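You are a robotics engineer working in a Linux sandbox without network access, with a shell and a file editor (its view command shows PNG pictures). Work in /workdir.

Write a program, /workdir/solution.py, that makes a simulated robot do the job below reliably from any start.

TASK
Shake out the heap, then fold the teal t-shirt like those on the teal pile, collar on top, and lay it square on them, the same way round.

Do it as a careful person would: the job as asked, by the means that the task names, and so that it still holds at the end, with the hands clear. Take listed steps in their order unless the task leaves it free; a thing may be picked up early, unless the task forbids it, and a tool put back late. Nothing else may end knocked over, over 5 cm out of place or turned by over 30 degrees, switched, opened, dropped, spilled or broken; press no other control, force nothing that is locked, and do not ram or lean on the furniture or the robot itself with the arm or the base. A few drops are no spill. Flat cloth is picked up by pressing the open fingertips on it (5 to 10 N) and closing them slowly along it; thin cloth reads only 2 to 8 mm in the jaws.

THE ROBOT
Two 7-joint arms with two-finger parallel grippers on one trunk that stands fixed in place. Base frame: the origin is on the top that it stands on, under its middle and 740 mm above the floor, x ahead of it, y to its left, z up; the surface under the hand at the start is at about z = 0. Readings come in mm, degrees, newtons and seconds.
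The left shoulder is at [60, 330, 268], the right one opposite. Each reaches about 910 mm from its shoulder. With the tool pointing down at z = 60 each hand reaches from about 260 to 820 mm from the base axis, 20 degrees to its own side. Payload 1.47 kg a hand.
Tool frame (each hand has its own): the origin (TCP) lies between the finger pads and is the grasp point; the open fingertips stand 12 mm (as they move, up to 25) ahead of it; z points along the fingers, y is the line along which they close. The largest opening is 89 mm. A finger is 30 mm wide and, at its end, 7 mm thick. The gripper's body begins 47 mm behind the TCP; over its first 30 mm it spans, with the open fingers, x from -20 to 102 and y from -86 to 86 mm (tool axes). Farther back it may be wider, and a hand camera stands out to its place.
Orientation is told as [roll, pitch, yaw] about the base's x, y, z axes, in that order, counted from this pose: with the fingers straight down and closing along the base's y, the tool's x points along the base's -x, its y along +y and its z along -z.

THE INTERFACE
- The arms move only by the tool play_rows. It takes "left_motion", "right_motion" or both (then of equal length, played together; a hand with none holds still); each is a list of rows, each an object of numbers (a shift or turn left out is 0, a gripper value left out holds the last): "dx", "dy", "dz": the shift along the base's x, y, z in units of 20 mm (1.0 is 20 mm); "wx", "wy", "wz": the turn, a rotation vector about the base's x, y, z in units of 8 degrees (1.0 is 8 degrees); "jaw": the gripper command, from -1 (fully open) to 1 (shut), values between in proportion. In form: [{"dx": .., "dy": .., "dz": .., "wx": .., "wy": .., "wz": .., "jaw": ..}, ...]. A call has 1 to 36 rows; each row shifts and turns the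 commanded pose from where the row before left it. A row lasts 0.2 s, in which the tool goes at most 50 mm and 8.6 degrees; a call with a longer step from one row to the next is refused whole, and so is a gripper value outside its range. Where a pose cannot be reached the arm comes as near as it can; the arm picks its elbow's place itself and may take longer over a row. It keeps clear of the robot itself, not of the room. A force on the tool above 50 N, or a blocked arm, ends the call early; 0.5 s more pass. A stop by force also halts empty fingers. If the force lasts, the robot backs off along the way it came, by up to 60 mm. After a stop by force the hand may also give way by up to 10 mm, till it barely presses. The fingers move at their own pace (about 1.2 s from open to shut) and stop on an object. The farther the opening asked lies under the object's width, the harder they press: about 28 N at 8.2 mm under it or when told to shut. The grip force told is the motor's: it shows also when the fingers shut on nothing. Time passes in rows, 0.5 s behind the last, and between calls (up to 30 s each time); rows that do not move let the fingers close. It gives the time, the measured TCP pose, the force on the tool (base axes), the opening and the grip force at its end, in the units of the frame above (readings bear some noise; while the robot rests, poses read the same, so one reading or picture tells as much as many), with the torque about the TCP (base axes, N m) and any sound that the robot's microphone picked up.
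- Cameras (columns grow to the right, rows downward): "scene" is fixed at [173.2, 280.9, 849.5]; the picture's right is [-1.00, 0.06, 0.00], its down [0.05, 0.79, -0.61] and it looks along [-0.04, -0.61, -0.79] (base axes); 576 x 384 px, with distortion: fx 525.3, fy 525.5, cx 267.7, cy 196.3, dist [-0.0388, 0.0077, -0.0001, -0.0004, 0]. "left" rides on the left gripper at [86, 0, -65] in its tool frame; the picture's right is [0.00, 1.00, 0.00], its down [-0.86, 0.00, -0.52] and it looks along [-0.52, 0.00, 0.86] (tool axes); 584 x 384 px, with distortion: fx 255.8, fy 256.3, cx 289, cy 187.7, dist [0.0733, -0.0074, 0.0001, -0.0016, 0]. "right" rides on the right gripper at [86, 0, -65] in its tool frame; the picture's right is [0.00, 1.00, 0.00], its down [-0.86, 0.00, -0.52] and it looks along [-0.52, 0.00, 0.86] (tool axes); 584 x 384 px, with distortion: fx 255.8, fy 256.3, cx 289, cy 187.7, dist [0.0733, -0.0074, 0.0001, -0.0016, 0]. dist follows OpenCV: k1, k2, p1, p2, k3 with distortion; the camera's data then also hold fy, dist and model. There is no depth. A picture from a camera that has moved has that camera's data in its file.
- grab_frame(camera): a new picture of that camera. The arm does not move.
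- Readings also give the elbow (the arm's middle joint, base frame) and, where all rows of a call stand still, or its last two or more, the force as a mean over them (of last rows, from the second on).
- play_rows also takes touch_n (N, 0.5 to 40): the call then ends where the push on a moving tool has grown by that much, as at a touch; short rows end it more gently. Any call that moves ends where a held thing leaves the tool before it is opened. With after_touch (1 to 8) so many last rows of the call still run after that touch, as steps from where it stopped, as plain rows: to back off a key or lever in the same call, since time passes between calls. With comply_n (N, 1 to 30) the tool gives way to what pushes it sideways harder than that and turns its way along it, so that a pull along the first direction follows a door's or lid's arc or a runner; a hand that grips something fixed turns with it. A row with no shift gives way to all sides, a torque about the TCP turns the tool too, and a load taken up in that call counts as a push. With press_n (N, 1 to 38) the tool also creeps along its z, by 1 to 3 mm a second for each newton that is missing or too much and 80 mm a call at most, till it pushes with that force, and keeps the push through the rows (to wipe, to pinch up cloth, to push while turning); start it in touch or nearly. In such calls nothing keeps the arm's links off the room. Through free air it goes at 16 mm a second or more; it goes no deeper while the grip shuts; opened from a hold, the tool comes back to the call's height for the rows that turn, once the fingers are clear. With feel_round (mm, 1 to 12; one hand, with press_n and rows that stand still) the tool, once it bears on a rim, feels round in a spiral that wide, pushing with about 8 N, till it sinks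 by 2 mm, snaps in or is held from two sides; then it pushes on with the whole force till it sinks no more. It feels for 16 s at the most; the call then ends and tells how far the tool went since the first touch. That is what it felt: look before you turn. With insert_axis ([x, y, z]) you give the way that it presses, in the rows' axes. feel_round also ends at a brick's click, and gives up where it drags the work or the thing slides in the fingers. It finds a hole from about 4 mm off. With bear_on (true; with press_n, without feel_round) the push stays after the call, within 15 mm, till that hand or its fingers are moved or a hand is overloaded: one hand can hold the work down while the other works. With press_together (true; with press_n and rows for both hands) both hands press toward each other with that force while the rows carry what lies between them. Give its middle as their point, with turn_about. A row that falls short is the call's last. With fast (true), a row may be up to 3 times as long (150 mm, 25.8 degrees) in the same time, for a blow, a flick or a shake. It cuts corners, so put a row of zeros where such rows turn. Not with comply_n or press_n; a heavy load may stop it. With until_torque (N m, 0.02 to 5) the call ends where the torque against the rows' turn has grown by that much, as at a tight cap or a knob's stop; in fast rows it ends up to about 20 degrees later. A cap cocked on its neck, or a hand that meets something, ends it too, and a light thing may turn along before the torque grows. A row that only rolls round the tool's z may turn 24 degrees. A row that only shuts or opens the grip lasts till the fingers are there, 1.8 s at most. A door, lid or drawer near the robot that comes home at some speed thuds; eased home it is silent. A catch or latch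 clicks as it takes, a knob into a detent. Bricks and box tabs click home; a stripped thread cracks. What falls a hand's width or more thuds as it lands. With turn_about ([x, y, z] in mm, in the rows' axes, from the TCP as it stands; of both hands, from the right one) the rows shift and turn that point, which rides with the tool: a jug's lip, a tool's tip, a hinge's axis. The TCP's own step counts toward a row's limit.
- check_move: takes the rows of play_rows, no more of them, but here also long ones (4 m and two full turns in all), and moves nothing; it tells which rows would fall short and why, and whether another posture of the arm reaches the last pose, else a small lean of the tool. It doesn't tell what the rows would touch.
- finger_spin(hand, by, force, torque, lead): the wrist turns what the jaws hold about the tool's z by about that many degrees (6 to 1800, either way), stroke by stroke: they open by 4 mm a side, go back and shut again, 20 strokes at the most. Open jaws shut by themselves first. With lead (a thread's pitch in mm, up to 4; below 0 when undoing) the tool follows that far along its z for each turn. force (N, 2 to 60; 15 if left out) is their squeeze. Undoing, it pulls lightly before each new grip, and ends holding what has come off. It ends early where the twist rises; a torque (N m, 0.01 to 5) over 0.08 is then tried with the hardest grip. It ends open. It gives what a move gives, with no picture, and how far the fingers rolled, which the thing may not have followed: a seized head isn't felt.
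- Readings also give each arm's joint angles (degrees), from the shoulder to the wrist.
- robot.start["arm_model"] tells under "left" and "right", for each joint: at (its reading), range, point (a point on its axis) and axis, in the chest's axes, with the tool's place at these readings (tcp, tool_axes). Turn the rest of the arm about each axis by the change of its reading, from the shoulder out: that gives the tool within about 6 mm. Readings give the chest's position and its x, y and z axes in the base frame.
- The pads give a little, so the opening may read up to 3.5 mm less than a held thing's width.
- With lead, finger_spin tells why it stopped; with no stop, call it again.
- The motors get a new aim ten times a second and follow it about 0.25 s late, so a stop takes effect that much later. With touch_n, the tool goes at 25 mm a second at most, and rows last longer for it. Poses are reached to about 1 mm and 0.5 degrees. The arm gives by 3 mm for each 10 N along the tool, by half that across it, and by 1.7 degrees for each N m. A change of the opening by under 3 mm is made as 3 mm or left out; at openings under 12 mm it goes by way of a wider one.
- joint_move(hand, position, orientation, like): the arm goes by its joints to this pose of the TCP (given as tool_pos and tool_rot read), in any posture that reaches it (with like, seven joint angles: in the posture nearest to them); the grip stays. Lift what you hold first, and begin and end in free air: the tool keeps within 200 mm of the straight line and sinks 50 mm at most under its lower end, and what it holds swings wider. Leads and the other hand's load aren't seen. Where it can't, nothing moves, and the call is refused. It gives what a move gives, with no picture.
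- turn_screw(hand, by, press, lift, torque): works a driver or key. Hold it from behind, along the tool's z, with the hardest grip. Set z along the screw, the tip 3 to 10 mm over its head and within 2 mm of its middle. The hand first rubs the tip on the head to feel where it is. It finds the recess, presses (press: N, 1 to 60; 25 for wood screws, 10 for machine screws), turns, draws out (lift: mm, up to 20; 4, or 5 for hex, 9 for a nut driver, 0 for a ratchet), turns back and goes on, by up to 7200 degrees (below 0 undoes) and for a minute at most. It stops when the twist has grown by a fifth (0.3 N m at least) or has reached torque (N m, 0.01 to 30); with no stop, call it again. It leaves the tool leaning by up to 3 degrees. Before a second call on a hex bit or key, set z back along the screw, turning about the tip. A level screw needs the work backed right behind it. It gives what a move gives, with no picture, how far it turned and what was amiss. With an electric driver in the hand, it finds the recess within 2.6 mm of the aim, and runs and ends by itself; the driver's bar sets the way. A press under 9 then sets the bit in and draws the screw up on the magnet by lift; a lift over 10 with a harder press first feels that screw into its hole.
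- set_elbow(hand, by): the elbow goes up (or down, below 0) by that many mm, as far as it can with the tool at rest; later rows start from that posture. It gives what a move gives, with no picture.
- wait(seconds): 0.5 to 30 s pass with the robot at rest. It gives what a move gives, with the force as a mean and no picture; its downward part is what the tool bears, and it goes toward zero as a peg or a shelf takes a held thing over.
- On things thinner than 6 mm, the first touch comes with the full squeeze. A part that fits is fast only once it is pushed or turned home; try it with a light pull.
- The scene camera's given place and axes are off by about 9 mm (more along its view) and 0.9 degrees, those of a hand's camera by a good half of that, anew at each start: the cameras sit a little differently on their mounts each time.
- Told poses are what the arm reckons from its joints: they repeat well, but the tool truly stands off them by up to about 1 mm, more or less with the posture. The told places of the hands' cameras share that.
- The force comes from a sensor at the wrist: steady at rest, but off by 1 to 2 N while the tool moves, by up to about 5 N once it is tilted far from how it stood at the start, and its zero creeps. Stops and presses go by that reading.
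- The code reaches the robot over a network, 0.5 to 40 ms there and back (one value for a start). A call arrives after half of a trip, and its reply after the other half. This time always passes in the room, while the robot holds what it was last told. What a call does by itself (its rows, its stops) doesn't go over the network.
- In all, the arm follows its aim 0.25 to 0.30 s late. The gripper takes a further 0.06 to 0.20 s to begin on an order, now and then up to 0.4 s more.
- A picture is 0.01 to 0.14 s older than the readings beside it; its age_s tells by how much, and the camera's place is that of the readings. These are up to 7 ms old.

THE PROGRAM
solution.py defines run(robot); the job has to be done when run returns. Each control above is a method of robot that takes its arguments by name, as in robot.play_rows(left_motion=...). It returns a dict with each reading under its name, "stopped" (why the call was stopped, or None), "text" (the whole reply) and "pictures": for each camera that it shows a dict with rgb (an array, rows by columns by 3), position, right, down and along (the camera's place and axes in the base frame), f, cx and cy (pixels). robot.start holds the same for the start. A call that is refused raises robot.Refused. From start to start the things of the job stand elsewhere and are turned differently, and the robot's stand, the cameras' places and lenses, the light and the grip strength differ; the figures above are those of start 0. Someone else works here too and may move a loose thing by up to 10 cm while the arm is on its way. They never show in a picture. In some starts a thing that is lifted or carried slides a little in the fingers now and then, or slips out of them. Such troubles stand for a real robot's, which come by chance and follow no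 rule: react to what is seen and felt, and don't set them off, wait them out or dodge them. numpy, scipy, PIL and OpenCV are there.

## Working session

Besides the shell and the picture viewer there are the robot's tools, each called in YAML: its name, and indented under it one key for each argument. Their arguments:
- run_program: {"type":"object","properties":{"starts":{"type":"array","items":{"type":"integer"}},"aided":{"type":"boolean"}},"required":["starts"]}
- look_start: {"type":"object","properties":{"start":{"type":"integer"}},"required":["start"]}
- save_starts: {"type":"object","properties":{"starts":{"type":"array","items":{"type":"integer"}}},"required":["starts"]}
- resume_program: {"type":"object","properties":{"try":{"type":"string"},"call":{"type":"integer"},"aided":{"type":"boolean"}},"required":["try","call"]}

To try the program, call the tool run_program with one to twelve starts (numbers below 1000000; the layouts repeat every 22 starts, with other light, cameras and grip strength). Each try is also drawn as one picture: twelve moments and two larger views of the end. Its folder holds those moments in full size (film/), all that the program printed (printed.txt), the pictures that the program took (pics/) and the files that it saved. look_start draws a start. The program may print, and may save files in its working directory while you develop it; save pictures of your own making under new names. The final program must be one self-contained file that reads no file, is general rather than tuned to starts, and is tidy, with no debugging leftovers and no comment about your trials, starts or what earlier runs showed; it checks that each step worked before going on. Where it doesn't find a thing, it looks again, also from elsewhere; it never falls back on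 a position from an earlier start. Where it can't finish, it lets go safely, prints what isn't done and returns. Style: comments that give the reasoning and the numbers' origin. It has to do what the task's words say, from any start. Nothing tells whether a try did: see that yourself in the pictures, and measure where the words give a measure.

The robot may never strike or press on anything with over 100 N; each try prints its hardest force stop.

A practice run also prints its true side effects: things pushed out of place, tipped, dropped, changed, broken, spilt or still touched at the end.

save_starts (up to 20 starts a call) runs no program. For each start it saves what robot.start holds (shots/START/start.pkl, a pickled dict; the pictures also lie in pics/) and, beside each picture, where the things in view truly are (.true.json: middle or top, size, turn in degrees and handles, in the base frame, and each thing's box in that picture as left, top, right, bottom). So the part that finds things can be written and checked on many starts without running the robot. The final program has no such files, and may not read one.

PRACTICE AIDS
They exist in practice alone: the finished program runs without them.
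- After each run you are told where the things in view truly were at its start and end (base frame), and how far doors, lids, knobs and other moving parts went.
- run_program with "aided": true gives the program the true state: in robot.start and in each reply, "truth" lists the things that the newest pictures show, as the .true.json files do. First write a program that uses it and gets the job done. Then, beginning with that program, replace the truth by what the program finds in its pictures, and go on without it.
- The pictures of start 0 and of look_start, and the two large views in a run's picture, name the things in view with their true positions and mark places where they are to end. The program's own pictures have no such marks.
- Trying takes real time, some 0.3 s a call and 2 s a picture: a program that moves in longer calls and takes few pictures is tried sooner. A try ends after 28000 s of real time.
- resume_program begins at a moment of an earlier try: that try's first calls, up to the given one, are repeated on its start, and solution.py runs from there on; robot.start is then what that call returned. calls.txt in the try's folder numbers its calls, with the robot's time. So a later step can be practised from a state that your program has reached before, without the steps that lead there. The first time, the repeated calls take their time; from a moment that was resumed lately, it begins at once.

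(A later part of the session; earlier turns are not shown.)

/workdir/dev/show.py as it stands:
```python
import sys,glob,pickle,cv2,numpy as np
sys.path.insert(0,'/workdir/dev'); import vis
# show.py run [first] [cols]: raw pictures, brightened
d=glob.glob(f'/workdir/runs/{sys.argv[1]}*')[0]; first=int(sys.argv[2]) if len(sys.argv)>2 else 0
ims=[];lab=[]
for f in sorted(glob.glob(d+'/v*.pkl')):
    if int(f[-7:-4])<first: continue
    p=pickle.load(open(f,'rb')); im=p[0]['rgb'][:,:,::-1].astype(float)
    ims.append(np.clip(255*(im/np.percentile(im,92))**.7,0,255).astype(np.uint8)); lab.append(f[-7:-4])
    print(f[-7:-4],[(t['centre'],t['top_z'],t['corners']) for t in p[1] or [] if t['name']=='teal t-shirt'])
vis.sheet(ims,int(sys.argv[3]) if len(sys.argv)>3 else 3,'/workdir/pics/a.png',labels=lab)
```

```bash
cd /workdir; cat dev/b_view.py; cat dev/c_shape.py
```

```text
from a_base import *

CELL = 2.0
MAP_X, MAP_Y = np.meshgrid(np.arange(-160, 700, CELL), np.arange(-800, 640, CELL), indexing="ij")


class View:
    """A picture with its camera, whose place and axes are put right by the mount's measured error."""

    def __init__(self, picture, mount=np.zeros(6)):
        self.rgb = np.asarray(picture["rgb"])
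        told = np.array([picture["right"], picture["down"], picture["along"]], float)
        self.at = np.array(picture["position"], float) + mount[3:] @ told
        self.axes = turned(mount[:3]).T @ told
        self.lens = np.array([[picture["f"], 0, picture["cx"]], [0, picture.get("fy", picture["f"]), picture["cy"]], [0, 0, 1.0]])
        self.dist = np.array(picture.get("dist", np.zeros(5)), float)
        self.smooth = cv2.GaussianBlur(self.rgb.astype(np.float32), (0, 0), 0.7)

    def pixel(self, points):
        c = (np.asarray(points, float) - self.at) @ self.axes.T
        depth = np.maximum(c[..., 2], 1e-3)
        x, y = c[..., 0] / depth, c[..., 1] / depth
        k1, k2, p1, p2, k3 = self.dist
        r2 = np.minimum(x * x + y * y, 3.0)
        grow = 1 + r2 * (k1 + r2 * (k2 + r2 * k3))
        u = x * grow + 2 * p1 * x * y + p2 * (r2 + 2 * x * x)
        v = y * grow + p1 * (r2 + 2 * y * y) + 2 * p2 * x * y
        return np.stack([u * self.lens[0, 0] + self.lens[0, 2], v * self.lens[1, 1] + self.lens[1, 2]], -1)

    def rays(self, pixels):
        """The pixels' directions in the camera's axes."""
        flat = cv2.undistortPoints(np.asarray(pixels, float).reshape(-1, 1, 2), self.lens, self.dist).reshape(-1, 2)
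        return np.c_[flat, np.ones(len(flat))]

    def plan(self, z):
        """The picture as a map of the level z; black where it shows nothing."""
        uv = self.pixel(np.dstack([MAP_X, MAP_Y, np.full(MAP_X.shape, z)])).astype(np.float32)
        return cv2.remap(self.smooth, uv[..., 0], uv[..., 1], cv2.INTER_LINEAR)


def teal(plan):
    red, green = plan[..., 0], plan[..., 1]
    return (green - red) / (green + red + 20) > 0.2


def orange(plan):
    red, green = plan[..., 0], plan[..., 1]
    return (red - green) / (green + red + 20) > 0.15


def yellow(plan):
    green, blue = plan[..., 1], plan[..., 2]
    return ((green - blue) / (green + blue + 20) > 0.2) & ~orange(plan) & ~teal(plan)


def shirts(plan):
    """Teal cloth with its print, which in places comes within a few mm of a fold."""
    cloth = teal(plan)
    print_ = yellow(plan) & ndi.binary_dilation(cloth, iterations=12)
    near_print = ndi.binary_dilation(ndi.binary_opening(print_), iterations=42)
    bridged = cv2.morphologyEx(cloth.astype(np.uint8), cv2.MORPH_CLOSE, cv2.getStructuringElement(cv2.MORPH_ELLIPSE, (31, 31)))
    return cloth | print_ | (near_print & (bridged > 0))


def cells(xy):
    return (np.asarray(xy, float) - [MAP_X[0, 0], MAP_Y[0, 0]]) / CELL


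def places(mask):
    return np.c_[MAP_X[mask], MAP_Y[mask]]


def disc(centre, radius):
    return np.hypot(MAP_X - centre[0], MAP_Y - centre[1]) < radius


def patches(mask, least):
    """The mask's connected parts of at least so many square mm, the largest first, with their holes filled."""
    labels, n = ndi.label(ndi.binary_opening(mask))
    sizes = np.bincount(labels.ravel())[1:] * CELL ** 2
    return [ndi.binary_fill_holes(labels == i + 1) for i in np.argsort(-sizes) if sizes[i] >= least]


def outline(mask):
    rings = cv2.findContours(mask.astype(np.uint8), cv2.RETR_EXTERNAL, cv2.CHAIN_APPROX_NONE)[0]
    return max(rings, key=len)[:, 0, ::-1] * CELL + [MAP_X[0, 0], MAP_Y[0, 0]]


def drawn(polygon, shape=MAP_X.shape):
    """A polygon, given in cells, as a mask."""
    canvas = np.zeros(shape, np.uint8)
    return cv2.fillPoly(canvas, [np.round(polygon[:, ::-1] * 16).astype(np.int32)], 1, shift=4) > 0


def read(field, xy):
    return ndi.map_coordinates(field.astype(np.float32, copy=False), cells(np.atleast_2d(xy)).T, order=1, mode="nearest", output=float)


def inside_by(mask):
    """Distance from a mask's edge in mm, above 0 within it."""
    mask = mask.astype(np.uint8)
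    inner, outer = (cv2.distanceTransform(m, cv2.DIST_L2, 5) for m in (mask, 1 - mask))
    return cv2.GaussianBlur(CELL * (inner - outer - (mask - np.float32(0.5))), (0, 0), 1)


def mount_error(pictures):
    """How a hand's camera is turned and shifted on its mount, and the points that its pictures share."""
    views = [View(p) for p in pictures]
    sift, marks = cv2.SIFT_create(contrastThreshold=0.02, enable_precise_upscale=True), []
    for view in views:
        grey = cv2.normalize(cv2.cvtColor(view.rgb, cv2.COLOR_RGB2GRAY), None, 0, 255, cv2.NORM_MINMAX)
        keys, looks = sift.detectAndCompute(grey, None)
        pixels = np.array([k.pt for k in keys])
        marks.append((pixels, view.rays(pixels), np.sqrt(looks / looks.sum(1, keepdims=True))))
    pairs = [(i, j, *marks[i][1][m.queryIdx], *marks[j][1][m.trainIdx])
             for i, j in itertools.combinations(range(len(views)), 2)
             for m, second in cv2.BFMatcher().knnMatch(marks[i][2], marks[j][2], k=2)
             if m.distance < 0.75 * second.distance and norm(marks[i][0][m.queryIdx] - marks[j][0][m.trainIdx]) > 6]
    pairs = np.array(pairs).reshape(-1, 8)
    first, second = pairs[:, :2].astype(int).T
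    eyes, axes = np.array([v.at for v in views]), np.array([v.axes for v in views])

    def meeting(mount):
        eye = eyes + mount[3:] @ axes
        a, b = (np.einsum("ni,nij->nj", rays @ turned(mount[:3]).T, axes[k])
                for rays, k in ((pairs[:, 2:5], first), (pairs[:, 5:], second)))
        normal, base = np.cross(a, b), eye[second] - eye[first]
        size = norm(normal) + 1e-9
        distance = (np.cross(base, b) * normal).sum(1) / size ** 2
        return (base * normal).sum(1) / size, eye[first] + distance[:, None] * a, distance, size

    mount = np.zeros(6)
    miss, _, distance, _ = meeting(mount)
    sound = (np.abs(miss) < 40) & (distance > 150) & (distance < 1000)
    for scale in (8, 2, 0.7):
        mount = least_squares(lambda m: np.r_[meeting(m)[0][sound], 2 * m[:3], 0.3 * m[3:]], mount, loss="cauchy", f_scale=scale).x
    miss, points, _, size = meeting(mount)
    return mount, points[sound & (np.abs(miss) < 1.5) & (size > 0.2)]
from b_view import *

# The flat shirt in its own axes: u across from the middle, v down from the neck's two points.
NECK, SHOULDER, CUFF_TOP, CUFF_LOW, ARMPIT, HEM = np.array([[57, 0], [150, 46], [264, 113], [214, 211], [173, 198], [173, 468.0]])
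LENGTH = HEM[1]
MIDDLE = np.array([0.0, 215.0])


def both_sides(half):
    half = np.array(half)
    return np.vstack([[0, 14], half, half[::-1] * [-1, 1]])


def along(polygon, step=8.0):
    """Evenly spaced points on a polygon's edge."""
    ring = np.vstack([polygon, polygon[:1]])
    run = np.r_[0, np.cumsum(norm(np.diff(ring, axis=0)))]
    marks = np.arange(0, run[-1], step)
    return np.c_[np.interp(marks, run, ring[:, 0]), np.interp(marks, run, ring[:, 1])]


SHIRT = both_sides([NECK, SHOULDER, CUFF_TOP, CUFF_LOW, ARMPIT, HEM])
BODY = both_sides([NECK, SHOULDER, ARMPIT, HEM])
EDGE = along(SHIRT, 6)


class Sight:
    """What a picture from above shows of the shirt."""

    def __init__(self, mask, known, print_):
        self.mask, self.known, self.print_, self.printed = mask, known, print_, len(print_) * CELL ** 2
        self.field = inside_by(mask)
        self.sure = inside_by(known)

    def corners(self):
        """The outline's corners: tip, outward direction and sharpness (0 at a straight edge, 1 at a right angle)."""
        ring, cloth = outline(self.mask), places(self.mask)
        filled = 0
        for radius in (11, 22):
            round_ = cv2.getStructuringElement(cv2.MORPH_ELLIPSE, (2 * radius + 1,) * 2).astype(np.float32)
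            filled = filled + read(cv2.filter2D(self.mask.astype(np.float32), -1, round_ / round_.sum()), ring) / 2
        sharp = 4 * (0.53 - filled)
        peaks = (sharp == ndi.maximum_filter1d(sharp, 25, mode="wrap")) & (sharp > 0.2) & (read(self.sure, ring) > 10)
        return [(tip, unit(tip - cloth[norm(cloth - tip) < 40].mean(0)), s) for tip, s in zip(ring[peaks], sharp[peaks])]


class Lie:
    """How the shirt lies: flat but for one straight fold."""

    def __init__(self, turn, offset, x, y, facing):
        self.numbers = np.array([turn, offset, x, y, facing], float)
        self.turn, self.offset, self.origin, self.frame = rotation(turn), offset, np.array([x, y]), rotation(facing)
        self.match = 0.0

    def beyond(self, uv):
        """Shirt points in the fold's axes: how far from it (below 0 on the flap), how far along it."""
        return (np.atleast_2d(uv) - MIDDLE) @ self.turn.T + [self.offset, 0]

    def place(self, uv):
        q = self.beyond(uv)
        return np.c_[np.abs(q[:, 0]), q[:, 1]] @ self.frame.T + self.origin

    def direction(self, uv, step):
        """On the table, the direction of a step from a shirt point."""
        return unit(self.place(uv + unit(step))[0] - self.place(uv)[0])

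    def covered(self, uv):
        """How deep each point lies within the part on the fold's other side."""
        twins = (self.beyond(uv) * [-1, 1] - [self.offset, 0]) @ self.turn + MIDDLE
        return np.array([cv2.pointPolygonTest(SHIRT.astype(np.float32), (u, v), True) for u, v in twins.tolist()])

    def crease(self):
        """The fold's two ends as shirt points, the left one first."""
        q = self.beyond(EDGE)
        on = np.abs(q[:, 0]) < max(q[:, 0].min(), 0) + 14
        return EDGE[on][[q[on, 1].argmax(), q[on, 1].argmin()]]

    def mask(self):
        q = self.beyond(SHIRT)
        far = (MAP_X - self.origin[0]) * self.frame[0, 0] + (MAP_Y - self.origin[1]) * self.frame[1, 0] > 0
        return far & (drawn(cells(q @ self.frame.T + self.origin)) | drawn(cells(q * [-1, 1] @ self.frame.T + self.origin)))

    def refined(self, sight):
        lie = self
        for scale in (12, 5):
            bare = EDGE[(lie.covered(EDGE) < 0) & (read(sight.sure, lie.place(EDGE)) > 6)]
            crease = np.c_[np.zeros(30), np.linspace(*lie.beyond(lie.crease())[:, 1], 30)]
            crease = crease[read(sight.sure, crease @ lie.frame.T + lie.origin) > 6]
            start = lie.numbers

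            def miss(numbers):
                trial = Lie(*numbers)
                points = np.vstack([trial.place(bare), crease @ trial.frame.T + trial.origin])
                return np.r_[read(sight.field, points), [0.2, 0.1, 0.1, 0.1, 1.0] * (numbers - start)]

            lie = Lie(*least_squares(miss, start, loss="cauchy", f_scale=scale, x_scale=[1, 4, 4, 4, 1], max_nfev=30).x)
        model = lie.mask()
        lie.match = (model & sight.mask & sight.known).sum() / max(1, ((model | sight.mask) & sight.known).sum())
        return lie

    def spot(self, sight, uv, reach=95.0):
        """Where a shirt point lies, by the outline near it, or None if that isn't seen lying free."""
        near = EDGE[norm(EDGE - uv) < reach]
        points = self.place(near)
        points = points[(self.covered(near) < 0) & (read(sight.sure, points) > 4)]
        if self.covered(uv)[0] > -22 or len(points) < 0.5 * len(near):
            return None
        shift = np.zeros(2)
        for scale in (10, 3):
            shift = least_squares(lambda t: np.r_[read(sight.field, points + t), 0.15 * t], shift, loss="cauchy", f_scale=scale).x
        agree = np.mean(np.abs(read(sight.field, points + shift)) < 7)
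        xy = self.place(uv)[0] + shift
        note("spot", np.array(uv), xy, shift, agree)
        return xy if agree > 0.6 and norm(shift) < 45 and read(sight.field, xy)[0] > 5 else None


class Matcher:
    STEP, DEEP, WIDE = 8.0, 68, 84

    def __init__(self):
        lies, excess, due = [], [], []
        for turn in range(0, 360, 5):
            for offset in range(0, 290, 10):
                lie = Lie(turn, offset, 0, 0, 0)
                ends = lie.beyond(lie.crease())
                if np.ptp(ends[:, 1]) > 180 and ends[:, 0].min() < 14:
                    mid = ends[:, 1].mean()
                    whole, body = (self.raster(lie.beyond(p) - [0, mid]) for p in (SHIRT, BODY))
                    lies.append((turn, offset, mid, np.ptp(ends[:, 1])))
                    due.append(0.5 * (whole + body))
                    excess.append(1 - whole - due[-1])
        self.lies, self.excess, self.due = np.array(lies), np.array(excess, np.float32), np.array(due, np.float32)

    def raster(self, q):
        fine = drawn(q / (self.STEP / 2) + [2 * self.DEEP - 0.5, self.WIDE - 0.5], (4 * self.DEEP, 2 * self.WIDE))
        fine = fine[2 * self.DEEP:] | fine[:2 * self.DEEP][::-1]
        return fine.reshape(self.DEEP, 2, self.WIDE, 2).mean((1, 3), dtype=np.float32).ravel()

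    def fit(self, sight, left, right):
        """The lie that best explains a sight, with its fold near the line between these two points."""
        origin, facing = (left + right) / 2, heading(left - right) - 90
        b, a = np.meshgrid(np.arange(-7, self.DEEP + 7) + 0.5, np.arange(-8, self.WIDE + 8) - self.WIDE / 2 + 0.5, indexing="ij")
        grid = self.STEP * np.c_[b.ravel(), a.ravel()] @ rotation(facing).T + origin
        seen, known = (read(ndi.uniform_filter(m.astype(np.float32), 4), grid).reshape(b.shape).astype(np.float32)
                       for m in (sight.mask & sight.known, sight.known))
        shifts = np.array(list(itertools.product(range(15), range(17))))
        seen_at, known_at = (np.array([m[i:i + self.DEEP, j:j + self.WIDE].ravel() for i, j in shifts]) for m in (seen, known))
        shifts = self.STEP * (shifts - [7, 8])
        cost = self.excess @ seen_at.T + self.due @ known_at.T + (seen.sum() - seen_at.sum(1))
        cost += (norm(shifts) / 10) ** 2 + ((self.lies[:, 3:] - norm(left - right) - 45) / 15) ** 2
        found = []
        for _ in range(3):
            k, s = np.unravel_index(cost.argmin(), cost.shape)
            turn, offset, mid, _ = self.lies[k]
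            found.append(Lie(turn, offset, *(origin + rotation(facing) @ (shifts[s] - [0, mid])), facing).refined(sight))
            cost[np.abs(wrap(self.lies[:, 0] - turn)) <= 20] = np.inf
        return max(found, key=lambda lie: lie.match)


class Block:
    """A folded garment's rectangle: middle, the heading of its length, and length and width."""

    def __init__(self, mask, lengthwise):
        cloth = places(mask)
        angle = cv2.minAreaRect(outline(mask).astype(np.float32))[2]
        self.heading = lengthwise + (angle - lengthwise + 45) % 90 - 45
        self.frame = rotation(self.heading)
        local = cloth @ self.frame
        low, high = np.percentile(local, [1.5, 98.5], axis=0)
        self.middle, self.size = self.frame @ (low + high) / 2, (high - low) / 0.97
        self.filled = len(cloth) * CELL ** 2 / self.size.prod()
        self.sticks_out = (np.abs(local - (low + high) / 2) - self.size / 2).max()

    def point(self, ahead, aside):
        return self.middle + self.frame @ [ahead, aside]

    def mask(self, margin):
        corners = np.array([[1, 1], [1, -1], [-1, -1], [-1, 1]]) * (self.size / 2 + margin)
        return drawn(cells(corners @ self.frame.T + self.middle))

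    def __repr__(self):
        return f"<{np.round(self.middle)} {self.heading:.1f} {np.round(self.size)} {self.filled:.2f} {self.sticks_out:.0f}>"
```

```bash
cd /workdir; cat dev/d_cell.py
```

```text
from c_shape import *


def looking_down(p, yaw):
    """The hand's camera looks 31 degrees off the fingers, so this lean sets it straight down."""
    return Pose(p, yaw, -31 * way(yaw))


def ready(hand):
    return Pose([300, 270 * SIDE[hand], 290], 90 * SIDE[hand])


def overhead(hand):
    return looking_down([280, 170 * SIDE[hand], 530], 90 * SIDE[hand])


class Grip:
    """Where to pinch, along which heading the jaws shut, by how many degrees that may be off, and from what opening."""

    def __init__(self, xy, across, play, opening=56.0):
        self.xy, self.across, self.play, self.opening = np.array(xy, float), across, play, opening


class Cell:
    """The work place, and the looks and grips that all steps use."""

    def __init__(self, robot):
        self.robot, self.arms = robot, Arms(robot)
        self.mount = {h: np.zeros(6) for h in HANDS}
        self.far, self.pile = None, None
        self.held = []

    def picture(self, hand):
        reply = self.robot.grab_frame(camera=hand)
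        note("look", reply["pictures"][hand], reply.get("truth"), self.mount[hand])
        return reply["pictures"][hand]

    def look(self, hand):
        return View(self.picture(hand), self.mount[hand])

    def survey(self):
        arms, points = self.arms, []
        arms.swing("right", ready("right").but(by=[0, -100, 100]))
        for hand in HANDS:
            s, pictures = SIDE[hand], [self.robot.start["pictures"][hand]]
            arms.swing(hand, looking_down([380, 160 * s, 420], 30 * s))
            pictures.append(self.picture(hand))
            for pose in (Pose([330, 20 * s, 380], 90 * s, (20, -31 * s)), overhead(hand), looking_down([380, 100 * s, 420], 150 * s)):
                arms.go({hand: pose})
                pictures.append(self.picture(hand))
            self.mount[hand], shared = mount_error(pictures)
            points.append(shared)
            arms.go({hand: ready(hand).but(by=[0, 60 * s, 60])})
        x, _, z = np.vstack(points).T
        feet = (x - 0.57 * z)[(z > 15) & (z < 270) & (x > 380)]
        self.far = np.median(feet)
        note("survey", self.mount["left"], self.mount["right"], self.far, len(feet))

    def pile_view(self):
        above = np.array([260.0, -520.0]) if self.pile is None else np.clip(self.pile.middle, [200, -540], [320, -440])
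        self.arms.go({"right": [looking_down([330, -400, 390], -190), looking_down(at(above + [0, 40], 380), -270)]})
        return self.look("right")

    def find_pile(self, z=38.0):
        plan = self.pile_view().plan(z)
        for mask in patches(shirts(plan), 30000):
            print_ = places(yellow(plan) & mask)
            block = Block(mask, 0)
            if len(print_) > 300 and block.filled > 0.88:
                self.pile = Block(mask, heading(block.middle - print_.mean(0)))
                note("pile", self.pile, print_.mean(0))
                return self.pile
        raise Trouble("the pile isn't seen")

    def sight(self, hand, unsure=None):
        """The shirt as a hand sees it from where it is."""
        view = self.look(hand)
        plan = view.plan(5.0)
        known = (MAP_X < self.far + 12) & ~self.pile.mask(14) & (plan.sum(2) > 0)
        shown = known.copy()
        other = self.arms.pose[OTHER[hand]]
        for centre, radius in zip(other.points(BALLS[:, :3]), BALLS[:, 3]):
            if centre[2] < view.at[2] - 100:
                scale = view.at[2] / (view.at[2] - centre[2])
                known &= ~disc(view.at + scale * (centre - view.at), 1.25 * scale * radius)
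        found = patches(shirts(plan * shown[..., None]), 6000)
        if not found:
            raise Trouble("the shirt isn't seen")
        print_ = places(yellow(plan) & ndi.binary_erosion(found[0], iterations=3))
        return Sight(found[0], known if unsure is None else known & ~unsure, print_)

    def roomy(self, pose, opening):
        """Whether the gripper's body clears the table and the leaflets."""
        wide = 44 + opening / 2
        x, _, z = pose.points([[-20, wide, -47], [-20, -wide, -47], [20, wide, -47], [20, -wide, -47], [102, 30, -47],
                               [102, -30, -47], [15, opening / 2 + 8, 22], [-15, opening / 2 + 8, 22],
                               [15, -opening / 2 - 8, 22], [-15, -opening / 2 - 8, 22]]).T
        return z[:6].min() > 14 and (x - 0.57 * np.maximum(z, 0)).max() < self.far - 5

    def pinch_poses(self, hand, grip, yaw_wanted):
        """The tool poses for a grip with their costs, the most natural first."""
        foot, found = self.arms.foot[hand], []
        reach, easy_yaw = norm(grip.xy - foot), heading(grip.xy - foot) + 180 * SIDE[hand]
        for half, off, tilt in itertools.product(range(-4, 5), np.unique(grip.play * np.linspace(-1, 1, 5)),
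                                                 (0, 12, -12, 22, -22, 32, -32)):
            yaw = grip.across - 90 + 180 * half + off
            if abs(yaw - easy_yaw) > 158:
                continue
            lean = np.radians(abs(tilt))
            pose = Pose(at(grip.xy, 10 + 21 * np.cos(lean) + 15 * np.sin(lean)), yaw, tilt * way(yaw))
            wrist = norm(pose.back(269).p[:2] - foot)
            if 185 < wrist < 720 and wrist > min(reach - 30, 330) and self.roomy(pose, grip.opening):
                found.append((abs(yaw - yaw_wanted) / 70 + abs(off) / 20 + abs(tilt) / 14 + max(0, 225 - wrist) / 15, pose))
        return sorted(found, key=lambda option: option[0])

    def plan_pinch(self, grips, yaws, then):
        """Poses for the grips from which the paths that then(poses) gives can be gone, or None."""
        options = [self.pinch_poses(h, g, yaws[h])[:16] for h, g in grips.items()]
        tried = 0
        for choice in sorted(itertools.product(*options), key=lambda c: sum(cost for cost, _ in c)):
            poses = dict(self.arms.pose, **{h: pose for h, (_, pose) in zip(grips, choice)})
            if hands_apart(*poses.values()) < 15:
                continue
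            after = then(poses)
            if not after:
                continue
            paths = {h: (approach(poses[h]) if h in grips else [poses[h]] * 2) + after[h] for h in after}
            if self.arms.can(paths):
                return {h: poses[h] for h in grips}
            tried += 1
            if tried == 10:
                break
        return None

    def pinch(self, poses, grips):
        note("pinch", poses)
        self.arms.go({h: approach(p) for h, p in poses.items()}, {h: grips[h].opening for h in poses})
        self.arms.play({h: [{}, {}, {"jaw": 1}, {}] for h in poses}, press_n=5)
        self.held += list(poses)
        self.check_grips()

    def check_grips(self):
        empty = [h for h in self.held if self.arms.gap(h) < 1.2]
        if empty:
            raise Trouble(f"the {empty[0]} hand holds no cloth")

    def let_go(self, hands, opening=48.0):
        self.arms.fingers({h: max(opening, self.arms.gap(h)) for h in hands})
        self.held = [h for h in self.held if h not in hands]

    def withdraw(self, goals):
        """Takes empty hands up and out of the work to these poses."""
        arms = self.arms
        for out in (90, 40):
            paths = {h: [arms.pose[h].back(out), arms.pose[h].toward(goal, 0.5).but(z=max(220, arms.pose[h].p[2])), goal]
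                     for h, goal in goals.items()}
            if arms.can(paths) and arms.move(paths):
                return
        for h in sorted(goals, key=lambda h: norm(arms.pose[h].p[:2] - arms.foot[h])):
            outward = at(unit(arms.pose[h].p[:2] - arms.foot[h]), 0)
            for step in (120 * UP, 90 * outward + 90 * UP, 90 * outward + 30 * UP, 40 * UP):
                if arms.pose[h].p[2] < 130 and arms.can({h: arms.pose[h].but(by=step)}):
                    arms.move({h: arms.pose[h].but(by=step)})
            if not arms.swing(h, ready(h)):
                raise Trouble(f"the {h} arm can't get clear")
        arms.go(goals)


def approach(pose):
    return [pose.back(130), pose]
```

```bash
cd /workdir; cat dev/e_job.py; cat dev/dbg.py; cat dev/after.sh
```

```text
from d_cell import *

HALF = 112.0
HANG_Z = 535.0


def on_side(u, v, side):
    return np.array([side * u, v], float)


def corner_grip(tip, outward):
    return Grip(tip - 20 * outward, heading(outward) + 90, 40, 52)


class Job(Cell):
    def __init__(self, robot):
        super().__init__(robot)
        self.matcher = Matcher()
        self.line = None
        self.towel_home = None
        self.flap_on_top = False

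    # ---- the towel
    def find_towel(self, near):
        found = patches(orange(self.look("left").plan(25.0)) & disc(near, 260), 5000)
        return places(found[0]).mean(0) if found else None

    def move_towel(self, source, goal):
        arms, grasp = self.arms, Pose(at(source, 36), 90)
        arms.go({"left": [grasp.but(z=200), grasp.but(z=90), grasp]}, {"left": OPEN})
        arms.fingers({"left": 0})
        ends = [grasp.but(p=at(p - [30, 0], 130)) for p in (source, goal)]
        arms.go({"left": ends + [grasp.but(p=at(goal, 70)), grasp.but(p=at(goal, 42))]})
        arms.fingers({"left": OPEN})
        arms.go({"left": grasp.but(p=at(goal, 170))})

    def clear_towel(self):
        self.arms.go({"left": overhead("left"), "right": ready("right")})
        self.towel_home = self.find_towel([self.far - 100, 0])
        self.parking = np.array([self.far - 130, 460])
        note("towel", self.towel_home)
        self.move_towel(self.towel_home, self.parking)

    def return_towel(self):
        self.withdraw({"left": looking_down(at(self.parking + [0, -20], 330), 90), "right": ready("right")})
        self.move_towel(self.find_towel(self.parking), self.towel_home)
        self.arms.go({"left": overhead("left")})
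        note("towel back", self.find_towel(self.towel_home), self.towel_home)

    # ---- shaking out
    def shake(self):
        self.arms.play({h: [{"dz": -4}, {"dz": 4}] * 3 + [{}] for h in self.held}, fast=True)
        self.check_grips()

    def trail_path(self, hand, pose):
        s, x = SIDE[hand], min(300, self.far - 170)
        return [pose.back(60), Pose([x, 0.5 * pose.p[1], 330], 90 * s, (0, -10 * s)), Pose([x, -40 * s, 660], 90 * s, (0, -50 * s))]

    def trail(self):
        """Shakes the shirt by one hand and draws it out along the table."""
        arms, (hand,) = self.arms, self.held
        s, x = SIDE[hand], min(300, self.far - 170)
        aside = Pose([330, -380 * s, 400], -90 * s, (0, 20 * s))
        path = self.trail_path(hand, arms.pose[hand])
        self.withdraw({OTHER[hand]: aside})
        arms.go({hand: path})
        self.shake()
        arms.go({hand: [Pose([x, -200 * s, 560], 90 * s, (0, -50 * s)), Pose([x, 60 * s, 400], 90 * s, (0, -35 * s)),
                        Pose([x, 300 * s, 130], 90 * s, (0, -15 * s))]})
        self.line = None

    def hang_paths(self, poses, span=None):
        a, b = (poses[h].p[:2] for h in HANDS)
        span = max(norm(a - b), 245) if span is None else span
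        paths = {h: [poses[h].back(70)] for h in HANDS}
        for s, z in ((0.25, 210), (0.65, 360), (1, HANG_Z)):
            middle = (1 - s) * (a + b) / 2 + s * np.array([self.far - 45, self.centre_y()])
            half = ((1 - s) * norm(a - b) + s * span) / 2 * way(90 + (1 - s) * wrap(heading(a - b) - 90))
            for h in HANDS:
                paths[h].append(poses[h].toward(Pose(poses[h].p, 90 * SIDE[h]), s).but(p=at(middle + SIDE[h] * half, z)))
        return paths

    def centre_y(self):
        pile = places(self.pile.mask(0))
        return float(np.clip(pile[:, 1].max() + 262, 0, 30))

    def span(self):
        return norm(self.arms.pose["left"].p - self.arms.pose["right"].p)

    def hang(self):
        arms = self.arms
        arms.go(self.hang_paths(arms.pose))
        self.check_grips()
        apart = (610 - self.span()) / 2
        slack = arms.move({h: arms.pose[h].but(by=[0, SIDE[h] * apart, 0]) for h in HANDS}, step=5, touch_n=1.5)
        self.check_grips()
        if slack:
            raise Trouble("the shirt doesn't come taut")
        arms.go({h: arms.pose[h].but(by=[0, -SIDE[h] * 7, 0]) for h in HANDS})
        self.shake()

    def lay(self, depth, hem_hand=None):
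        arms, span = self.arms, self.span()
        depth = depth or (350 if span > 440 else 460)
        start = self.far - 20
        tilt = 0 if hem_hand is None else 22 * SIDE[hem_hand]
        for keep_off in (0, 15, 35, 60, 100, 150):
            y = {h: self.centre_y() + SIDE[h] * span / 2 + 0.4 * tilt for h in HANDS}
            least = max(np.interp(abs(y[h]), [150, 200, 222, 240, 260], [80, 82, 125, 200, 225]) - SIDE[h] * tilt for h in HANDS)
            end = max(least + keep_off, start - depth - 25)
            rest = max(0, depth - (start - end))
            paths = {}
            for h in HANDS:
                def pose(x, z, lean):
                    return Pose([x + SIDE[h] * tilt, y[h], z], 90 * SIDE[h], lean)
                lean = np.array([0, SIDE[h] * np.clip((250 - norm([end + SIDE[h] * tilt, y[h]] - arms.foot[h])) / 4.5, 0, 25)])
                paths[h] = [pose(start, depth + 5, (0, 0)), pose((start + end) / 2 - 12, (depth + rest) / 2 + 15, lean / 2),
                            pose(end + 8, rest + 50, lean), pose(end + 8, 42, lean)]
            if arms.can({h: p + [p[-1].back(90)] for h, p in paths.items()}):
                break
        else:
            raise Trouble("no room to lay the shirt down")
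        note("lay", span, depth, end, rest)
        arms.go(paths, step=36)
        self.check_grips()
        self.line = {h: arms.pose[h].p[:2] - [rest + 20, 0] for h in HANDS}
        self.slack = rest

    def look_down(self):
        hand = OTHER[self.held[0]] if self.held else "left"
        goals = {hand: overhead(hand)} if self.held else {"left": overhead("left"), "right": ready("right")}
        if any(norm(self.arms.pose[h].p - goal.p) > 5 for h, goal in goals.items()):
            self.withdraw(goals)
        unsure = None
        if self.line and self.slack > 30:
            unsure = MAP_X < max(p[0] for p in self.line.values()) + self.slack + 40
        return self.sight(hand, unsure)

    def pairs(self, sight, lie):
        """Holds that a lie offers, the best first: name, shirt points to pinch, depth of the hanging shirt."""
        kept = lie.crease()[HANDS.index(self.held[0])] if self.held else None
        sides = sorted((1, -1), key=lambda s: -lie.beyond(on_side(HALF, 240, s))[0, 0])
        for s in sides:
            yield "fold", [on_side(HALF, LENGTH - 22, s), on_side(HALF, 50, s)], HALF + CUFF_TOP[0]
        for s in sides:
            if kept is not None and norm(kept - on_side(*HEM, s)) < 90:
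                yield "side", [on_side(HALF, 50, s)], 400
            yield "side", [on_side(145, LENGTH - 22, s), on_side(HALF, 50, s)], 400
        for s in sides:
            if kept is not None and s * kept[0] > 40 and kept[1] < 220:
                yield "side", [on_side(145, LENGTH - 22, s)], min(s * kept[0], 230) + 250
        yield "hem", [on_side(150, LENGTH - 22, s) for s in sides], 450

    def try_pair(self, grips):
        """Pinches with one hand or both, so that both hold the shirt; says whether the arms could."""
        if len(grips) == 1:
            keeper = self.held[0]
            orders = [{OTHER[keeper]: grips[0]}]
        else:
            orders = [dict(zip(HANDS, order)) for order in (grips, grips[::-1])]
        for order in orders:
            xy = {h: order[h].xy if h in order else self.arms.pose[h].p[:2] for h in HANDS}
            turn = wrap(heading(xy["left"] - xy["right"]) - 90)
            if abs(turn) > 100 or norm(xy["left"] - xy["right"]) < 235:
                continue
            if len(order) == 2 and self.held:
                keeper = self.held[0]
                self.let_go([keeper])
                self.withdraw({keeper: ready(keeper)})
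            poses = self.plan_pinch(order, {h: 90 * SIDE[h] + turn for h in order}, self.hang_paths)
            if poses:
                self.pinch(poses, order)
                return True
        return False

    def take_known(self, sight, lie):
        for name, points, depth in self.pairs(sight, lie):
            if len(points) == 1 and not self.held:
                continue
            spots = [lie.spot(sight, uv) for uv in points]
            if any(xy is None for xy in spots):
                continue
            across = [heading(lie.direction(uv, [1, 0] if name != "hem" else [0, 1])) for uv in points]
            if self.try_pair([Grip(xy, a, 0 if name == "fold" else 40) for xy, a in zip(spots, across)]):
                note("hold", name, points)
                hem = [xy for uv, xy in zip(points, spots) if uv[1] > 400]
                nearest = min(HANDS, key=lambda h: norm(self.arms.pose[h].p[:2] - (hem or spots)[0]))
                self.hang()
                self.lay(depth, None if name == "hem" else nearest if hem else OTHER[nearest])
                self.let_go(self.held[:1] if name == "hem" else HANDS)
                self.flap_on_top = name == "fold" and lie.direction(points[0], [points[0][0], 0])[0] > 0.7
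                return True
        return False

    def take_corner(self, sight):
        """Takes the most promising corner with the free hand, or with the nearer one."""
        corners = sight.corners()
        if self.held:
            keeper = self.held[0]
            kept = self.arms.pose[keeper].p
            pull = 0.3 if self.line else 1.0
            corners.sort(key=lambda c: -(pull * norm(at(c[0], 0) - kept) + 70 * min(c[2], 1.2) + (0.6 * c[0][0] if self.line else 0)))
            note("corners", [(np.round(c[0]).tolist(), round(c[2], 2)) for c in corners])
            for tip, outward, _ in corners[:3]:
                if self.try_pair([corner_grip(tip, outward)]):
                    self.hang()
                    self.lay(None)
                    self.let_go([keeper])
                    return
            self.put_down()
        middle = places(sight.mask).mean(0)
        corners.sort(key=lambda c: -(norm(c[0] - middle) + 70 * min(c[2], 1.2)))
        for tip, outward, _ in corners[:6]:
            for hand in HANDS if tip[1] > -170 else HANDS[::-1]:
                grips = {hand: corner_grip(tip, outward)}
                poses = self.plan_pinch(grips, {hand: 90 * SIDE[hand]}, lambda p: {hand: self.trail_path(hand, p[hand])[:2]})
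                if poses:
                    self.pinch(poses, grips)
                    return self.trail()
        raise Trouble("no corner of the shirt is in reach")

    def put_down(self):
        """Lowers whatever the hands hold and lets go of it."""
        arms = self.arms
        low = {h: arms.pose[h].but(z=70) for h in self.held if arms.pose[h].p[2] > 100 and arms.gap(h) > 1.2}
        for pose in low.values():
            pose.p[0] = np.clip(pose.p[0], 240, self.far - 130)
            pose.p[1] = np.clip(pose.p[1], -200, 260)
            pose.lean *= 0
        if low and arms.can(low):
            arms.move(low)
        self.let_go(HANDS)
        self.withdraw({h: ready(h) for h in HANDS})

    def first_fold_done(self, sight, lie):
        ends = lie.crease()
        note("first fold?", ends.tolist(), sight.printed, self.flap_on_top)
        return (self.flap_on_top and sight.printed < 150 and lie.match > 0.88 and ends[0, 0] * ends[1, 0] > 0
                and np.abs(np.abs(ends[:, 0]) - HALF).max() < 30)

    def spread(self):
        for _ in range(9):
            try:
                sight = self.look_down()
                lie = self.matcher.fit(sight, *self.line.values()) if self.line else None
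                note("lie", sight, lie)
                if lie and self.first_fold_done(sight, lie):
                    return sight, lie
                self.flap_on_top = False
                if not (lie and lie.match > 0.8 and self.take_known(sight, lie)):
                    self.take_corner(sight)
            except Trouble as why:
                note("trouble", why)
                self.line, self.flap_on_top = None, False
                self.put_down()
        raise Trouble("the shirt didn't come to lie open")

    # ---- folding
    def both(self, x, z, lean_x=0.0):
        """Both hands on a line across the table, as far apart as they are, each leaning clear of its own column."""
        poses = {}
        for h in HANDS:
            xy = np.array([x, self.centre_y() + SIDE[h] * self.span() / 2])
            lean = np.clip((250 - norm(xy - self.arms.foot[h])) / 4.5, 0, 25)
            poses[h] = Pose(at(xy, z), 90 * SIDE[h], (lean_x, SIDE[h] * lean))
        return poses

    def fold_sides(self, turn_z=234.0):
        near = min(190.0, self.far - 265)
        marks = [(near + 160, 385), (near, turn_z), (near + 50, turn_z - 55), (near + 180, 62, -20), (near + 203, 38, -25)]
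        self.arms.go({h: [self.both(*m)[h] for m in marks] for h in HANDS}, step=26)
        self.check_grips()
        self.let_go(HANDS, 30)
        self.line = None
        return self.block(90)

    def block(self, lengthwise):
        sight = self.look_down()
        block = Block(sight.mask, lengthwise)
        if len(sight.print_) > 300 and block.frame[:, 0] @ (sight.print_.mean(0) - block.middle) < 0 and block.size[0] > 350:
            block = Block(sight.mask, lengthwise - 180)
        block.print_ = (sight.print_.mean(0) - block.middle) @ block.frame if len(sight.print_) > 300 else None
        note("block", block, block.print_, len(sight.print_))
        return block

    def fold_in_half(self, strip):
        collar, ahead = at(strip.frame[:, 0], 0), strip.print_[0] - 84

        def paths(poses):
            marks = ((0, 45), (50, 140), (150, 250), (225, 285), (225, 255), (195, 225), (100, 212), (-70, 62), (-90, 40))
            return {h: [poses[h].but(z=z, by=a * collar) for a, z in marks] for h in HANDS}

        spots = [strip.point(ahead, aside * (strip.size[1] / 2 - 22)) for aside in (1, -1)]
        choices = [dict(zip(HANDS, (Grip(xy, strip.heading, 0, 50) for xy in order))) for order in (spots, spots[::-1])]
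        for grips in choices:
            poses = self.plan_pinch(grips, {h: 90 * SIDE[h] for h in HANDS}, paths)
            if poses:
                break
        else:
            raise Trouble("the arms can't make the half fold")
        self.pinch(poses, grips)
        self.arms.go(paths(poses), step=26)
        self.check_grips()
        self.let_go(HANDS, 30)
        return self.block(strip.heading)

    def carry(self, packet):
        arms, pile, top = self.arms, self.pile, 41.0
        grips = {"right": Grip(packet.point(22 - packet.size[0] / 2, 0), packet.heading, 0, 56)}
        foot, edge = arms.foot["right"], -pile.size[0] / 2

        def paths(poses):
            a = poses["right"]
            easy = heading(pile.middle - foot) - 180
            b = a.spun(easy + wrap(a.yaw + pile.heading - packet.heading - easy))
            lift = [a.but(p=at(packet.point(s - packet.size[0] / 2, 0), z)) for s, z in ((24, 50), (80, 150), (170, 260), (200, 335))]
            way_round = [lift[-1].p[:2], [330, -150], [340, -300], pile.point(edge + 340, 0)]
            run = np.linspace(0, 3, 13)
            round_ = np.c_[[np.interp(run, range(4), c) for c in np.transpose(way_round)]].T
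            over = [a.spun(a.yaw + s / 3 * (b.yaw - a.yaw)).but(p=at(xy, 335)) for s, xy in zip(run[1:], round_[1:])]
            down = [b.but(p=at(pile.point(edge + s, 0), top + z)) for s, z in ((340, 235), (160, 85), (40, 60), (12, 36))]
            wrists = np.array([p.back(269).p[:2] for p in down])
            if norm(wrists - foot).min() < 185 or wrists[:, 1].min() < min(-590, pile.middle[1] - 70):
                return None
            return {"right": lift + over + down + [down[-1].back(70)]}

        arms.go({"left": Pose([300, 430, 400], 90)})
        poses = self.plan_pinch(grips, {"right": -90}, paths)
        if not poses:
            raise Trouble("the arm can't carry the shirt")
        self.pinch(poses, grips)
        path = paths(poses)["right"]
        arms.go({"right": path[:-5]}, step=35)
        self.check_grips()
        self.picture("right")
        note("scene", self.robot)
        arms.go({"right": path[-5:-1]}, step=22)
        self.let_go(["right"], 36)
        arms.go({"right": [path[-1], path[-1].but(z=280)]})
        plan = self.pile_view().plan(58.0)
        note("result", [Block(m, pile.heading) for m in patches(shirts(plan), 30000)], pile)
        note("scene", self.robot)


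def run(robot):
    job = Job(robot)
    note("job", job)
    try:
        job.survey()
        job.find_pile()
        job.clear_towel()
        job.carry(job.half_fold(job.second_fold(*job.spread())))
    except Trouble as why:
        print("Not done:", why)
        job.put_down()
    job.return_towel()
import time, pickle, os, sys, numpy as np
import a_base
np.set_printoptions(suppress=True,precision=1,linewidth=170,legacy='1.25')
T0=time.time(); N=[0]; TRUTH=[None]; LOG=[None]; JOB=[None]
def note(tag,*a):
    if LOG[0] is None: LOG[0]=open('log.txt','w',buffering=1)
    f=LOG[0]
    if tag in('play','swing'):
        l=a[0].reply
        print(f"[{time.time()-T0:.0f}|{l['clock']}|c{a[0].robot._n-1}] {tag}",*a[1:],file=f)
        for h in('left','right'): print('    ',h[0],a[0].measured(h),'F',l[h+'_contact_force'],'gap',l[h+'_finger_gap'],l[h+'_grip_force'],[round(x) for x in l[h+'_joint angles']],file=f)
        ex=[x for x in l['text'].split('\n') if not x.startswith(('left_','right_','chest','clock','left joints','right joints','stops so far'))]
        if ex and not 'changed by as much' in ex[0]: print('  !! ',ex,file=f)
    elif tag=='job': JOB[0]=a[0]
    elif tag=='scene':
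        r=a[0].grab_frame(camera='scene'); note('look',r['pictures']['scene'],r.get('truth'),np.zeros(6))
    elif tag=='look':
        N[0]+=1; TRUTH[0]=a[1]
        pickle.dump((a[0],a[1],a[2]),open(f'v{N[0]:03d}.pkl','wb'))
        t=[t for t in a[1] or [] if t['name']=='teal t-shirt']
        j=JOB[0]
        print('look',N[0],f'c{j.robot._n-1}' if j else '',*( [np.array(t[0]['own_corners']).astype(int).tolist(),'neck',t[0]['neck'],t[0]['lies_open']] if t else []),file=f)
        if j: pickle.dump({k:v for k,v in j.__dict__.items() if k not in('robot','arms','matcher')}|{'pose':j.arms.pose},open(f's{N[0]:03d}.pkl','wb'))
    elif tag=='lie':
        s,l=a
        pickle.dump((np.packbits(s.mask),np.packbits(s.known),s.printed,None if l is None else (l.numbers,l.match)),open(f'l{N[0]:03d}.pkl','wb'))
        print('# lie','area',int(s.mask.sum()*4/1000),'print',s.printed,*([l.numbers,round(l.match,3),l.crease().astype(int).tolist()] if l else []),file=f)
    else: print('#',tag,*[round(float(x),2) if isinstance(x,float) else x for x in a],file=f)
def start_no(): return int(os.getcwd().split('start')[-1].split('_')[0])
a_base.HOOK[0]=note
def restore(robot,run,look):
    """The job as it stood at that look of that run."""
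    import e_job
    st=pickle.load(open(f'/workdir/shots/{int(run.split("start")[1])%22}/start.pkl','rb'))
    robot.start={**st,**robot.wait(seconds=0.5)}
    job=e_job.Job(robot); d=pickle.load(open(f'/workdir/runs/{run}/s{look:03d}.pkl','rb'))
    job.arms.pose=d.pop('pose'); job.__dict__.update(d); note('job',job); N[0]=look-1
    return job
cd /workdir; date; d=$(ls -d runs/* | tail -1); grep '^#\|^look' $d/log.txt | cut -c1-160; grep -A2 "press_n" $d/log.txt | grep -o 'gap.\{5\}' | tr '\n' ' '; echo; python dev/show.py $(basename $d) $1 $2
```

```bash
cd /workdir; cat dev/mock.py dev/t_mock.py dev/t_mock2.py dev/story.py dev/show.py dev/orth.py; ls runs; nproc; free -g; python dev/story.py 013 9 14 >/dev/null 2>&1; ls shots
```

```text
"""A stand-in robot that only follows rows and replays saved pictures: catches crashes before a real try."""
import sys,pickle,os,numpy as np
sys.path.insert(0,'/workdir/dev')
from a_base import *
class Mock:
    class Refused(Exception): pass
    def __init__(s,start,pics):
        s.start=pickle.load(open(f'/workdir/shots/{start}/start.pkl','rb')); s.r={k:v for k,v in s.start.items() if k not in('pictures','arm_model')}; s.r['stopped']=None; s.r['text']=''; s._n=0; s.pics=list(pics)
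        s.R={h:Rotation.from_euler('xyz',s.r[h+'_tool_rot'],degrees=True) for h in HANDS}
    def play_rows(s,**k):
        s._n+=1; r=dict(s.r); r['stopped']=None
        ls=[len(k[h+'_motion']) for h in HANDS if h+'_motion' in k]; assert len(set(ls))==1 and 1<=ls[0]<=36,ls
        for h in HANDS:
            rows=k.get(h+'_motion',[])
            if 'touch_n' in k: rows=rows[:4]; r['stopped']='changed by as much'
            for w in rows:
                d=20*np.array([w.get(x,0) for x in('dx','dy','dz')]); t=8*np.array([w.get(x,0) for x in('wx','wy','wz')]); m=3 if k.get('fast') else 1
                assert norm(d)<=50*m and norm(t)<=8.6*m,(d,t)
                r[h+'_tool_pos']=list(r[h+'_tool_pos']+d); s.R[h]=Rotation.from_rotvec(t,degrees=True)*s.R[h]
                if 'jaw' in w: r[h+'_finger_gap']=max(4.5,(1-w['jaw'])/2*OPEN)
            r[h+'_tool_rot']=list(s.R[h].as_euler('xyz',degrees=True))
        r['clock']=round(r['clock']+.2*ls[0]+.55,1); s.r=r; return r
    def joint_move(s,hand,position,orientation,like):
        s._n+=1; s.r=dict(s.r); s.r[hand+'_tool_pos']=position; s.r[hand+'_tool_rot']=orientation; s.R[hand]=Rotation.from_euler('xyz',orientation,degrees=True); return s.r
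    def check_move(s,**k): s._n+=1; return {'text':'every row is in reach'}
    def grab_frame(s,camera):
        s._n+=1; p=pickle.load(open(s.pics.pop(0) if len(s.pics)>1 else s.pics[0],'rb')); return {'pictures':{camera:p[0]},'truth':p[1]}
    def wait(s,seconds): s._n+=1; return s.r
import sys,os,time,traceback
os.chdir('/tmp/m'); sys.path.insert(0,'/workdir/dev')
import dbg,mock
from e_job import *
r='/workdir/runs/'
pics=[r+f'012_start0/v{k:03d}.pkl' for k in (3,5,1,2,7,8,6,9,11)]+[r+f'010_start0/v{k:03d}.pkl' for k in (1,2,3,6)]+[r+'010_start9/v006.pkl',r+'010_start0/v008.pkl',r+'010_start0/v006.pkl']
R=mock.Mock(0,pics); job=Job(R); note('job',job)
job.survey(); job.find_pile(); job.clear_towel()
try: job.spread()
except Trouble as e: print('T',e)
print('spread done',R.r['clock'])
lie=Lie(180,107,120,0,0)
s=Sight(lie.mask(),MAP_X<600,0)
print(lie.crease())
job.let_go(HANDS); job.withdraw({h:ready(h) for h in HANDS})
for f in (lambda:job.second_fold(s,lie),lambda:job.half_fold(Block(drawn(cells(np.array([[120,-234],[334,-234],[334,234],[120,234.]]))),-90)),
          lambda:job.carry(Block(drawn(cells(np.array([[120,-234],[334,-234],[334,0],[120,0.]]))),-90)),job.return_towel):
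    try: f()
    except Trouble as e: print('T',e)
    except Exception: traceback.print_exc()
print(R.r['clock'])
import sys,os,traceback
os.chdir('/tmp/m'); sys.path.insert(0,'/workdir/dev'); sys.path.insert(0,'/workdir')
import dbg,mock,solution
r='/workdir/runs/'
R=mock.Mock(int(sys.argv[1]),[r+a+'.pkl' for a in sys.argv[2:]]); solution.run(R); print(R.r['clock'])
"""story.py run starts  -> one row of overhead views per start, with the fitted lie drawn"""
import sys,glob,pickle,cv2,numpy as np,re,os
sys.path.insert(0,'/workdir/dev')
import vis
from c_shape import *
args=sys.argv[1:]
def opt(k,d):
    if k in args:
        i=args.index(k); v=args[i+1]; del args[i:i+2]; return v
    return d
s=float(opt('-s',2)); cols=int(opt('-c',5)); first=int(opt('-f',11)); last=int(opt('-l',999)); X=(-20,560); Y=(-350,370)
ims=[];lab=[]
for st in args[1].split(','):
    d=f'/workdir/runs/{args[0]}_start{st}'
    log=open(d+'/log.txt').read()
    for f in sorted(glob.glob(d+'/l0*.pkl')):
        n=int(f[-7:-4])
        if not first<=n<=last: continue
        c,t,m=pickle.load(open(f'{d}/v{n:03d}.pkl','rb')); V=View(c,m); c=dict(c,position=V.at,right=V.axes[0],down=V.axes[1],along=V.axes[2])
        im=vis.ortho(c,5,X,Y,s,False); im=np.clip(255*(im/max(60,np.percentile(im,85)*1.1))**.7,0,255).astype(np.uint8)
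        P=lambda p:(int((Y[1]-p[1])/s),int((X[1]-p[0])/s))
        _,_,pr,l=pickle.load(open(f,'rb'))
        if l:
            lie=Lie(*l[0])
            for p in lie.place(EDGE)[::2]: cv2.circle(im,P(p),0,(255,255,255) if l[1]>.8 else (0,0,0),-1)
        for q in t or []:
            if q['name']=='teal t-shirt':
                for k,p in enumerate(q['own_corners']+[q['neck']]): cv2.circle(im,P(p),4,[(0,0,255),(0,0,255),(255,0,255),(255,0,255),(0,255,255)][k],1)
        seg=re.split(r'\nlook %d '%n,log)[1].split('\nlook ')[0]
        for mm in re.finditer(r'# pinch (.*)',seg):
            for h,v in re.findall(r"'(left|right)': <\[([^\]]*)\]",mm.group(1)):
                cv2.drawMarker(im,P([float(x) for x in v.split()]),(0,255,0) if h=='left' else (255,128,0),cv2.MARKER_TILTED_CROSS,10,2)
        act=' '.join(re.findall(r'# hold (\w+)',seg)+['T']*seg.count('# trouble'))
        ims.append(im); lab.append(f'{st}:{n} '+(f'{l[1]:.2f} ' if l else '')+act)
    while len(ims)%cols: ims.append(np.zeros_like(ims[0])); lab.append('')
vis.sheet(ims,cols,'/workdir/pics/a.png',labels=lab)
import sys,glob,pickle,cv2,numpy as np
sys.path.insert(0,'/workdir/dev'); import vis
# show.py run [first] [cols]: raw pictures, brightened
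d=glob.glob(f'/workdir/runs/{sys.argv[1]}*')[0]; first=int(sys.argv[2]) if len(sys.argv)>2 else 0
ims=[];lab=[]
for f in sorted(glob.glob(d+'/v*.pkl')):
    if int(f[-7:-4])<first: continue
    p=pickle.load(open(f,'rb')); im=p[0]['rgb'][:,:,::-1].astype(float)
    ims.append(np.clip(255*(im/np.percentile(im,92))**.7,0,255).astype(np.uint8)); lab.append(f[-7:-4])
    print(f[-7:-4],[(t['centre'],t['top_z'],t['corners']) for t in p[1] or [] if t['name']=='teal t-shirt'])
vis.sheet(ims,int(sys.argv[3]) if len(sys.argv)>3 else 3,'/workdir/pics/a.png',labels=lab)
import sys,glob,pickle,cv2,numpy as np
sys.path.insert(0,'/workdir/dev')
import vis
# usage: orth.py run:start:v ... [-s scale] 
args=sys.argv[1:]; s=1.0; cols=3; X=(0,620); Y=(-330,330); z=3
def opt(k):
    if k in args:
        i=args.index(k); v=args[i+1]; del args[i:i+2]; return v
s=float(opt('-s') or 1); cols=int(opt('-c') or 3); z=float(opt('-z') or 3); grid=not opt('-n')
x=opt('-x'); X=tuple(map(float,x.split(','))) if x else X
y=opt('-y'); Y=tuple(map(float,y.split(','))) if y else Y
ims=[];lab=[]
for a in args:
    r,sts,vs=a.split(':')
    for st in (sts.split(',') if sts!='*' else sorted([d.split('start')[-1] for d in glob.glob(f'/workdir/runs/{r}_start*')],key=lambda t:int(t.split('_')[0]))):
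      for v in vs.split(','):
        fs=sorted(glob.glob(f'/workdir/runs/{r}_start{st}/v*.pkl')); v=int(v)
        try: f=fs[v-1 if v>0 else v]
        except IndexError: continue
        c,t,*m=pickle.load(open(f,'rb'))
        if m:
            from b_view import View
            V=View(c,m[0]); c=dict(c,position=V.at,right=V.axes[0],down=V.axes[1],along=V.axes[2])
        im=vis.ortho(c,z,X,Y,s,grid)
        im=np.clip(255*(im/max(60,np.percentile(im,85)*1.1))**.8,0,255).astype(np.uint8)
        for q in t or []:
            if q['name']=='teal t-shirt':
                for k,p in enumerate(q['own_corners']+[q['neck']]):
                    cv2.circle(im,(int((Y[1]-p[1])/s),int((X[1]-p[0])/s)),4,[(0,0,255),(0,0,255),(255,0,255),(255,0,255),(0,255,255)][k],1)
        ims.append(im); lab.append(f'{r}:{st}:{f[-7:-4]}')
vis.sheet(ims,cols,'/workdir/pics/a.png',labels=lab)
002_start1
004_start2
005_start9
006_start9
007_start5
007_start6
007_start9
008_start3
008_start6
008_start7
009_start0
009_start11
009_start14
009_start15
009_start16
009_start2
009_start21
009_start3
009_start5
009_start7
009_start8
009_start9
010_start0
010_start16
010_start2
010_start3
010_start5
010_start9
011_start2
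012_start0
012_start16
012_start21
012_start3
012_start7
012_start9
013_start0
013_start10
013_start12
013_start14
013_start16
013_start2
013_start3
013_start5
013_start7
013_start9
014_start14
015_start9
016_start14
017_start14
018_start14
019_start14
020_start14
2
               total        used        free      shared  buff/cache   available
Mem:               3           0           3           0           0           3
Swap:              0           0           0
0
1
10
11
12
13
14
15
16
17
18
19
2
20
21
22
23
24
25
3
4
44
45
5
6
7
8
9
```

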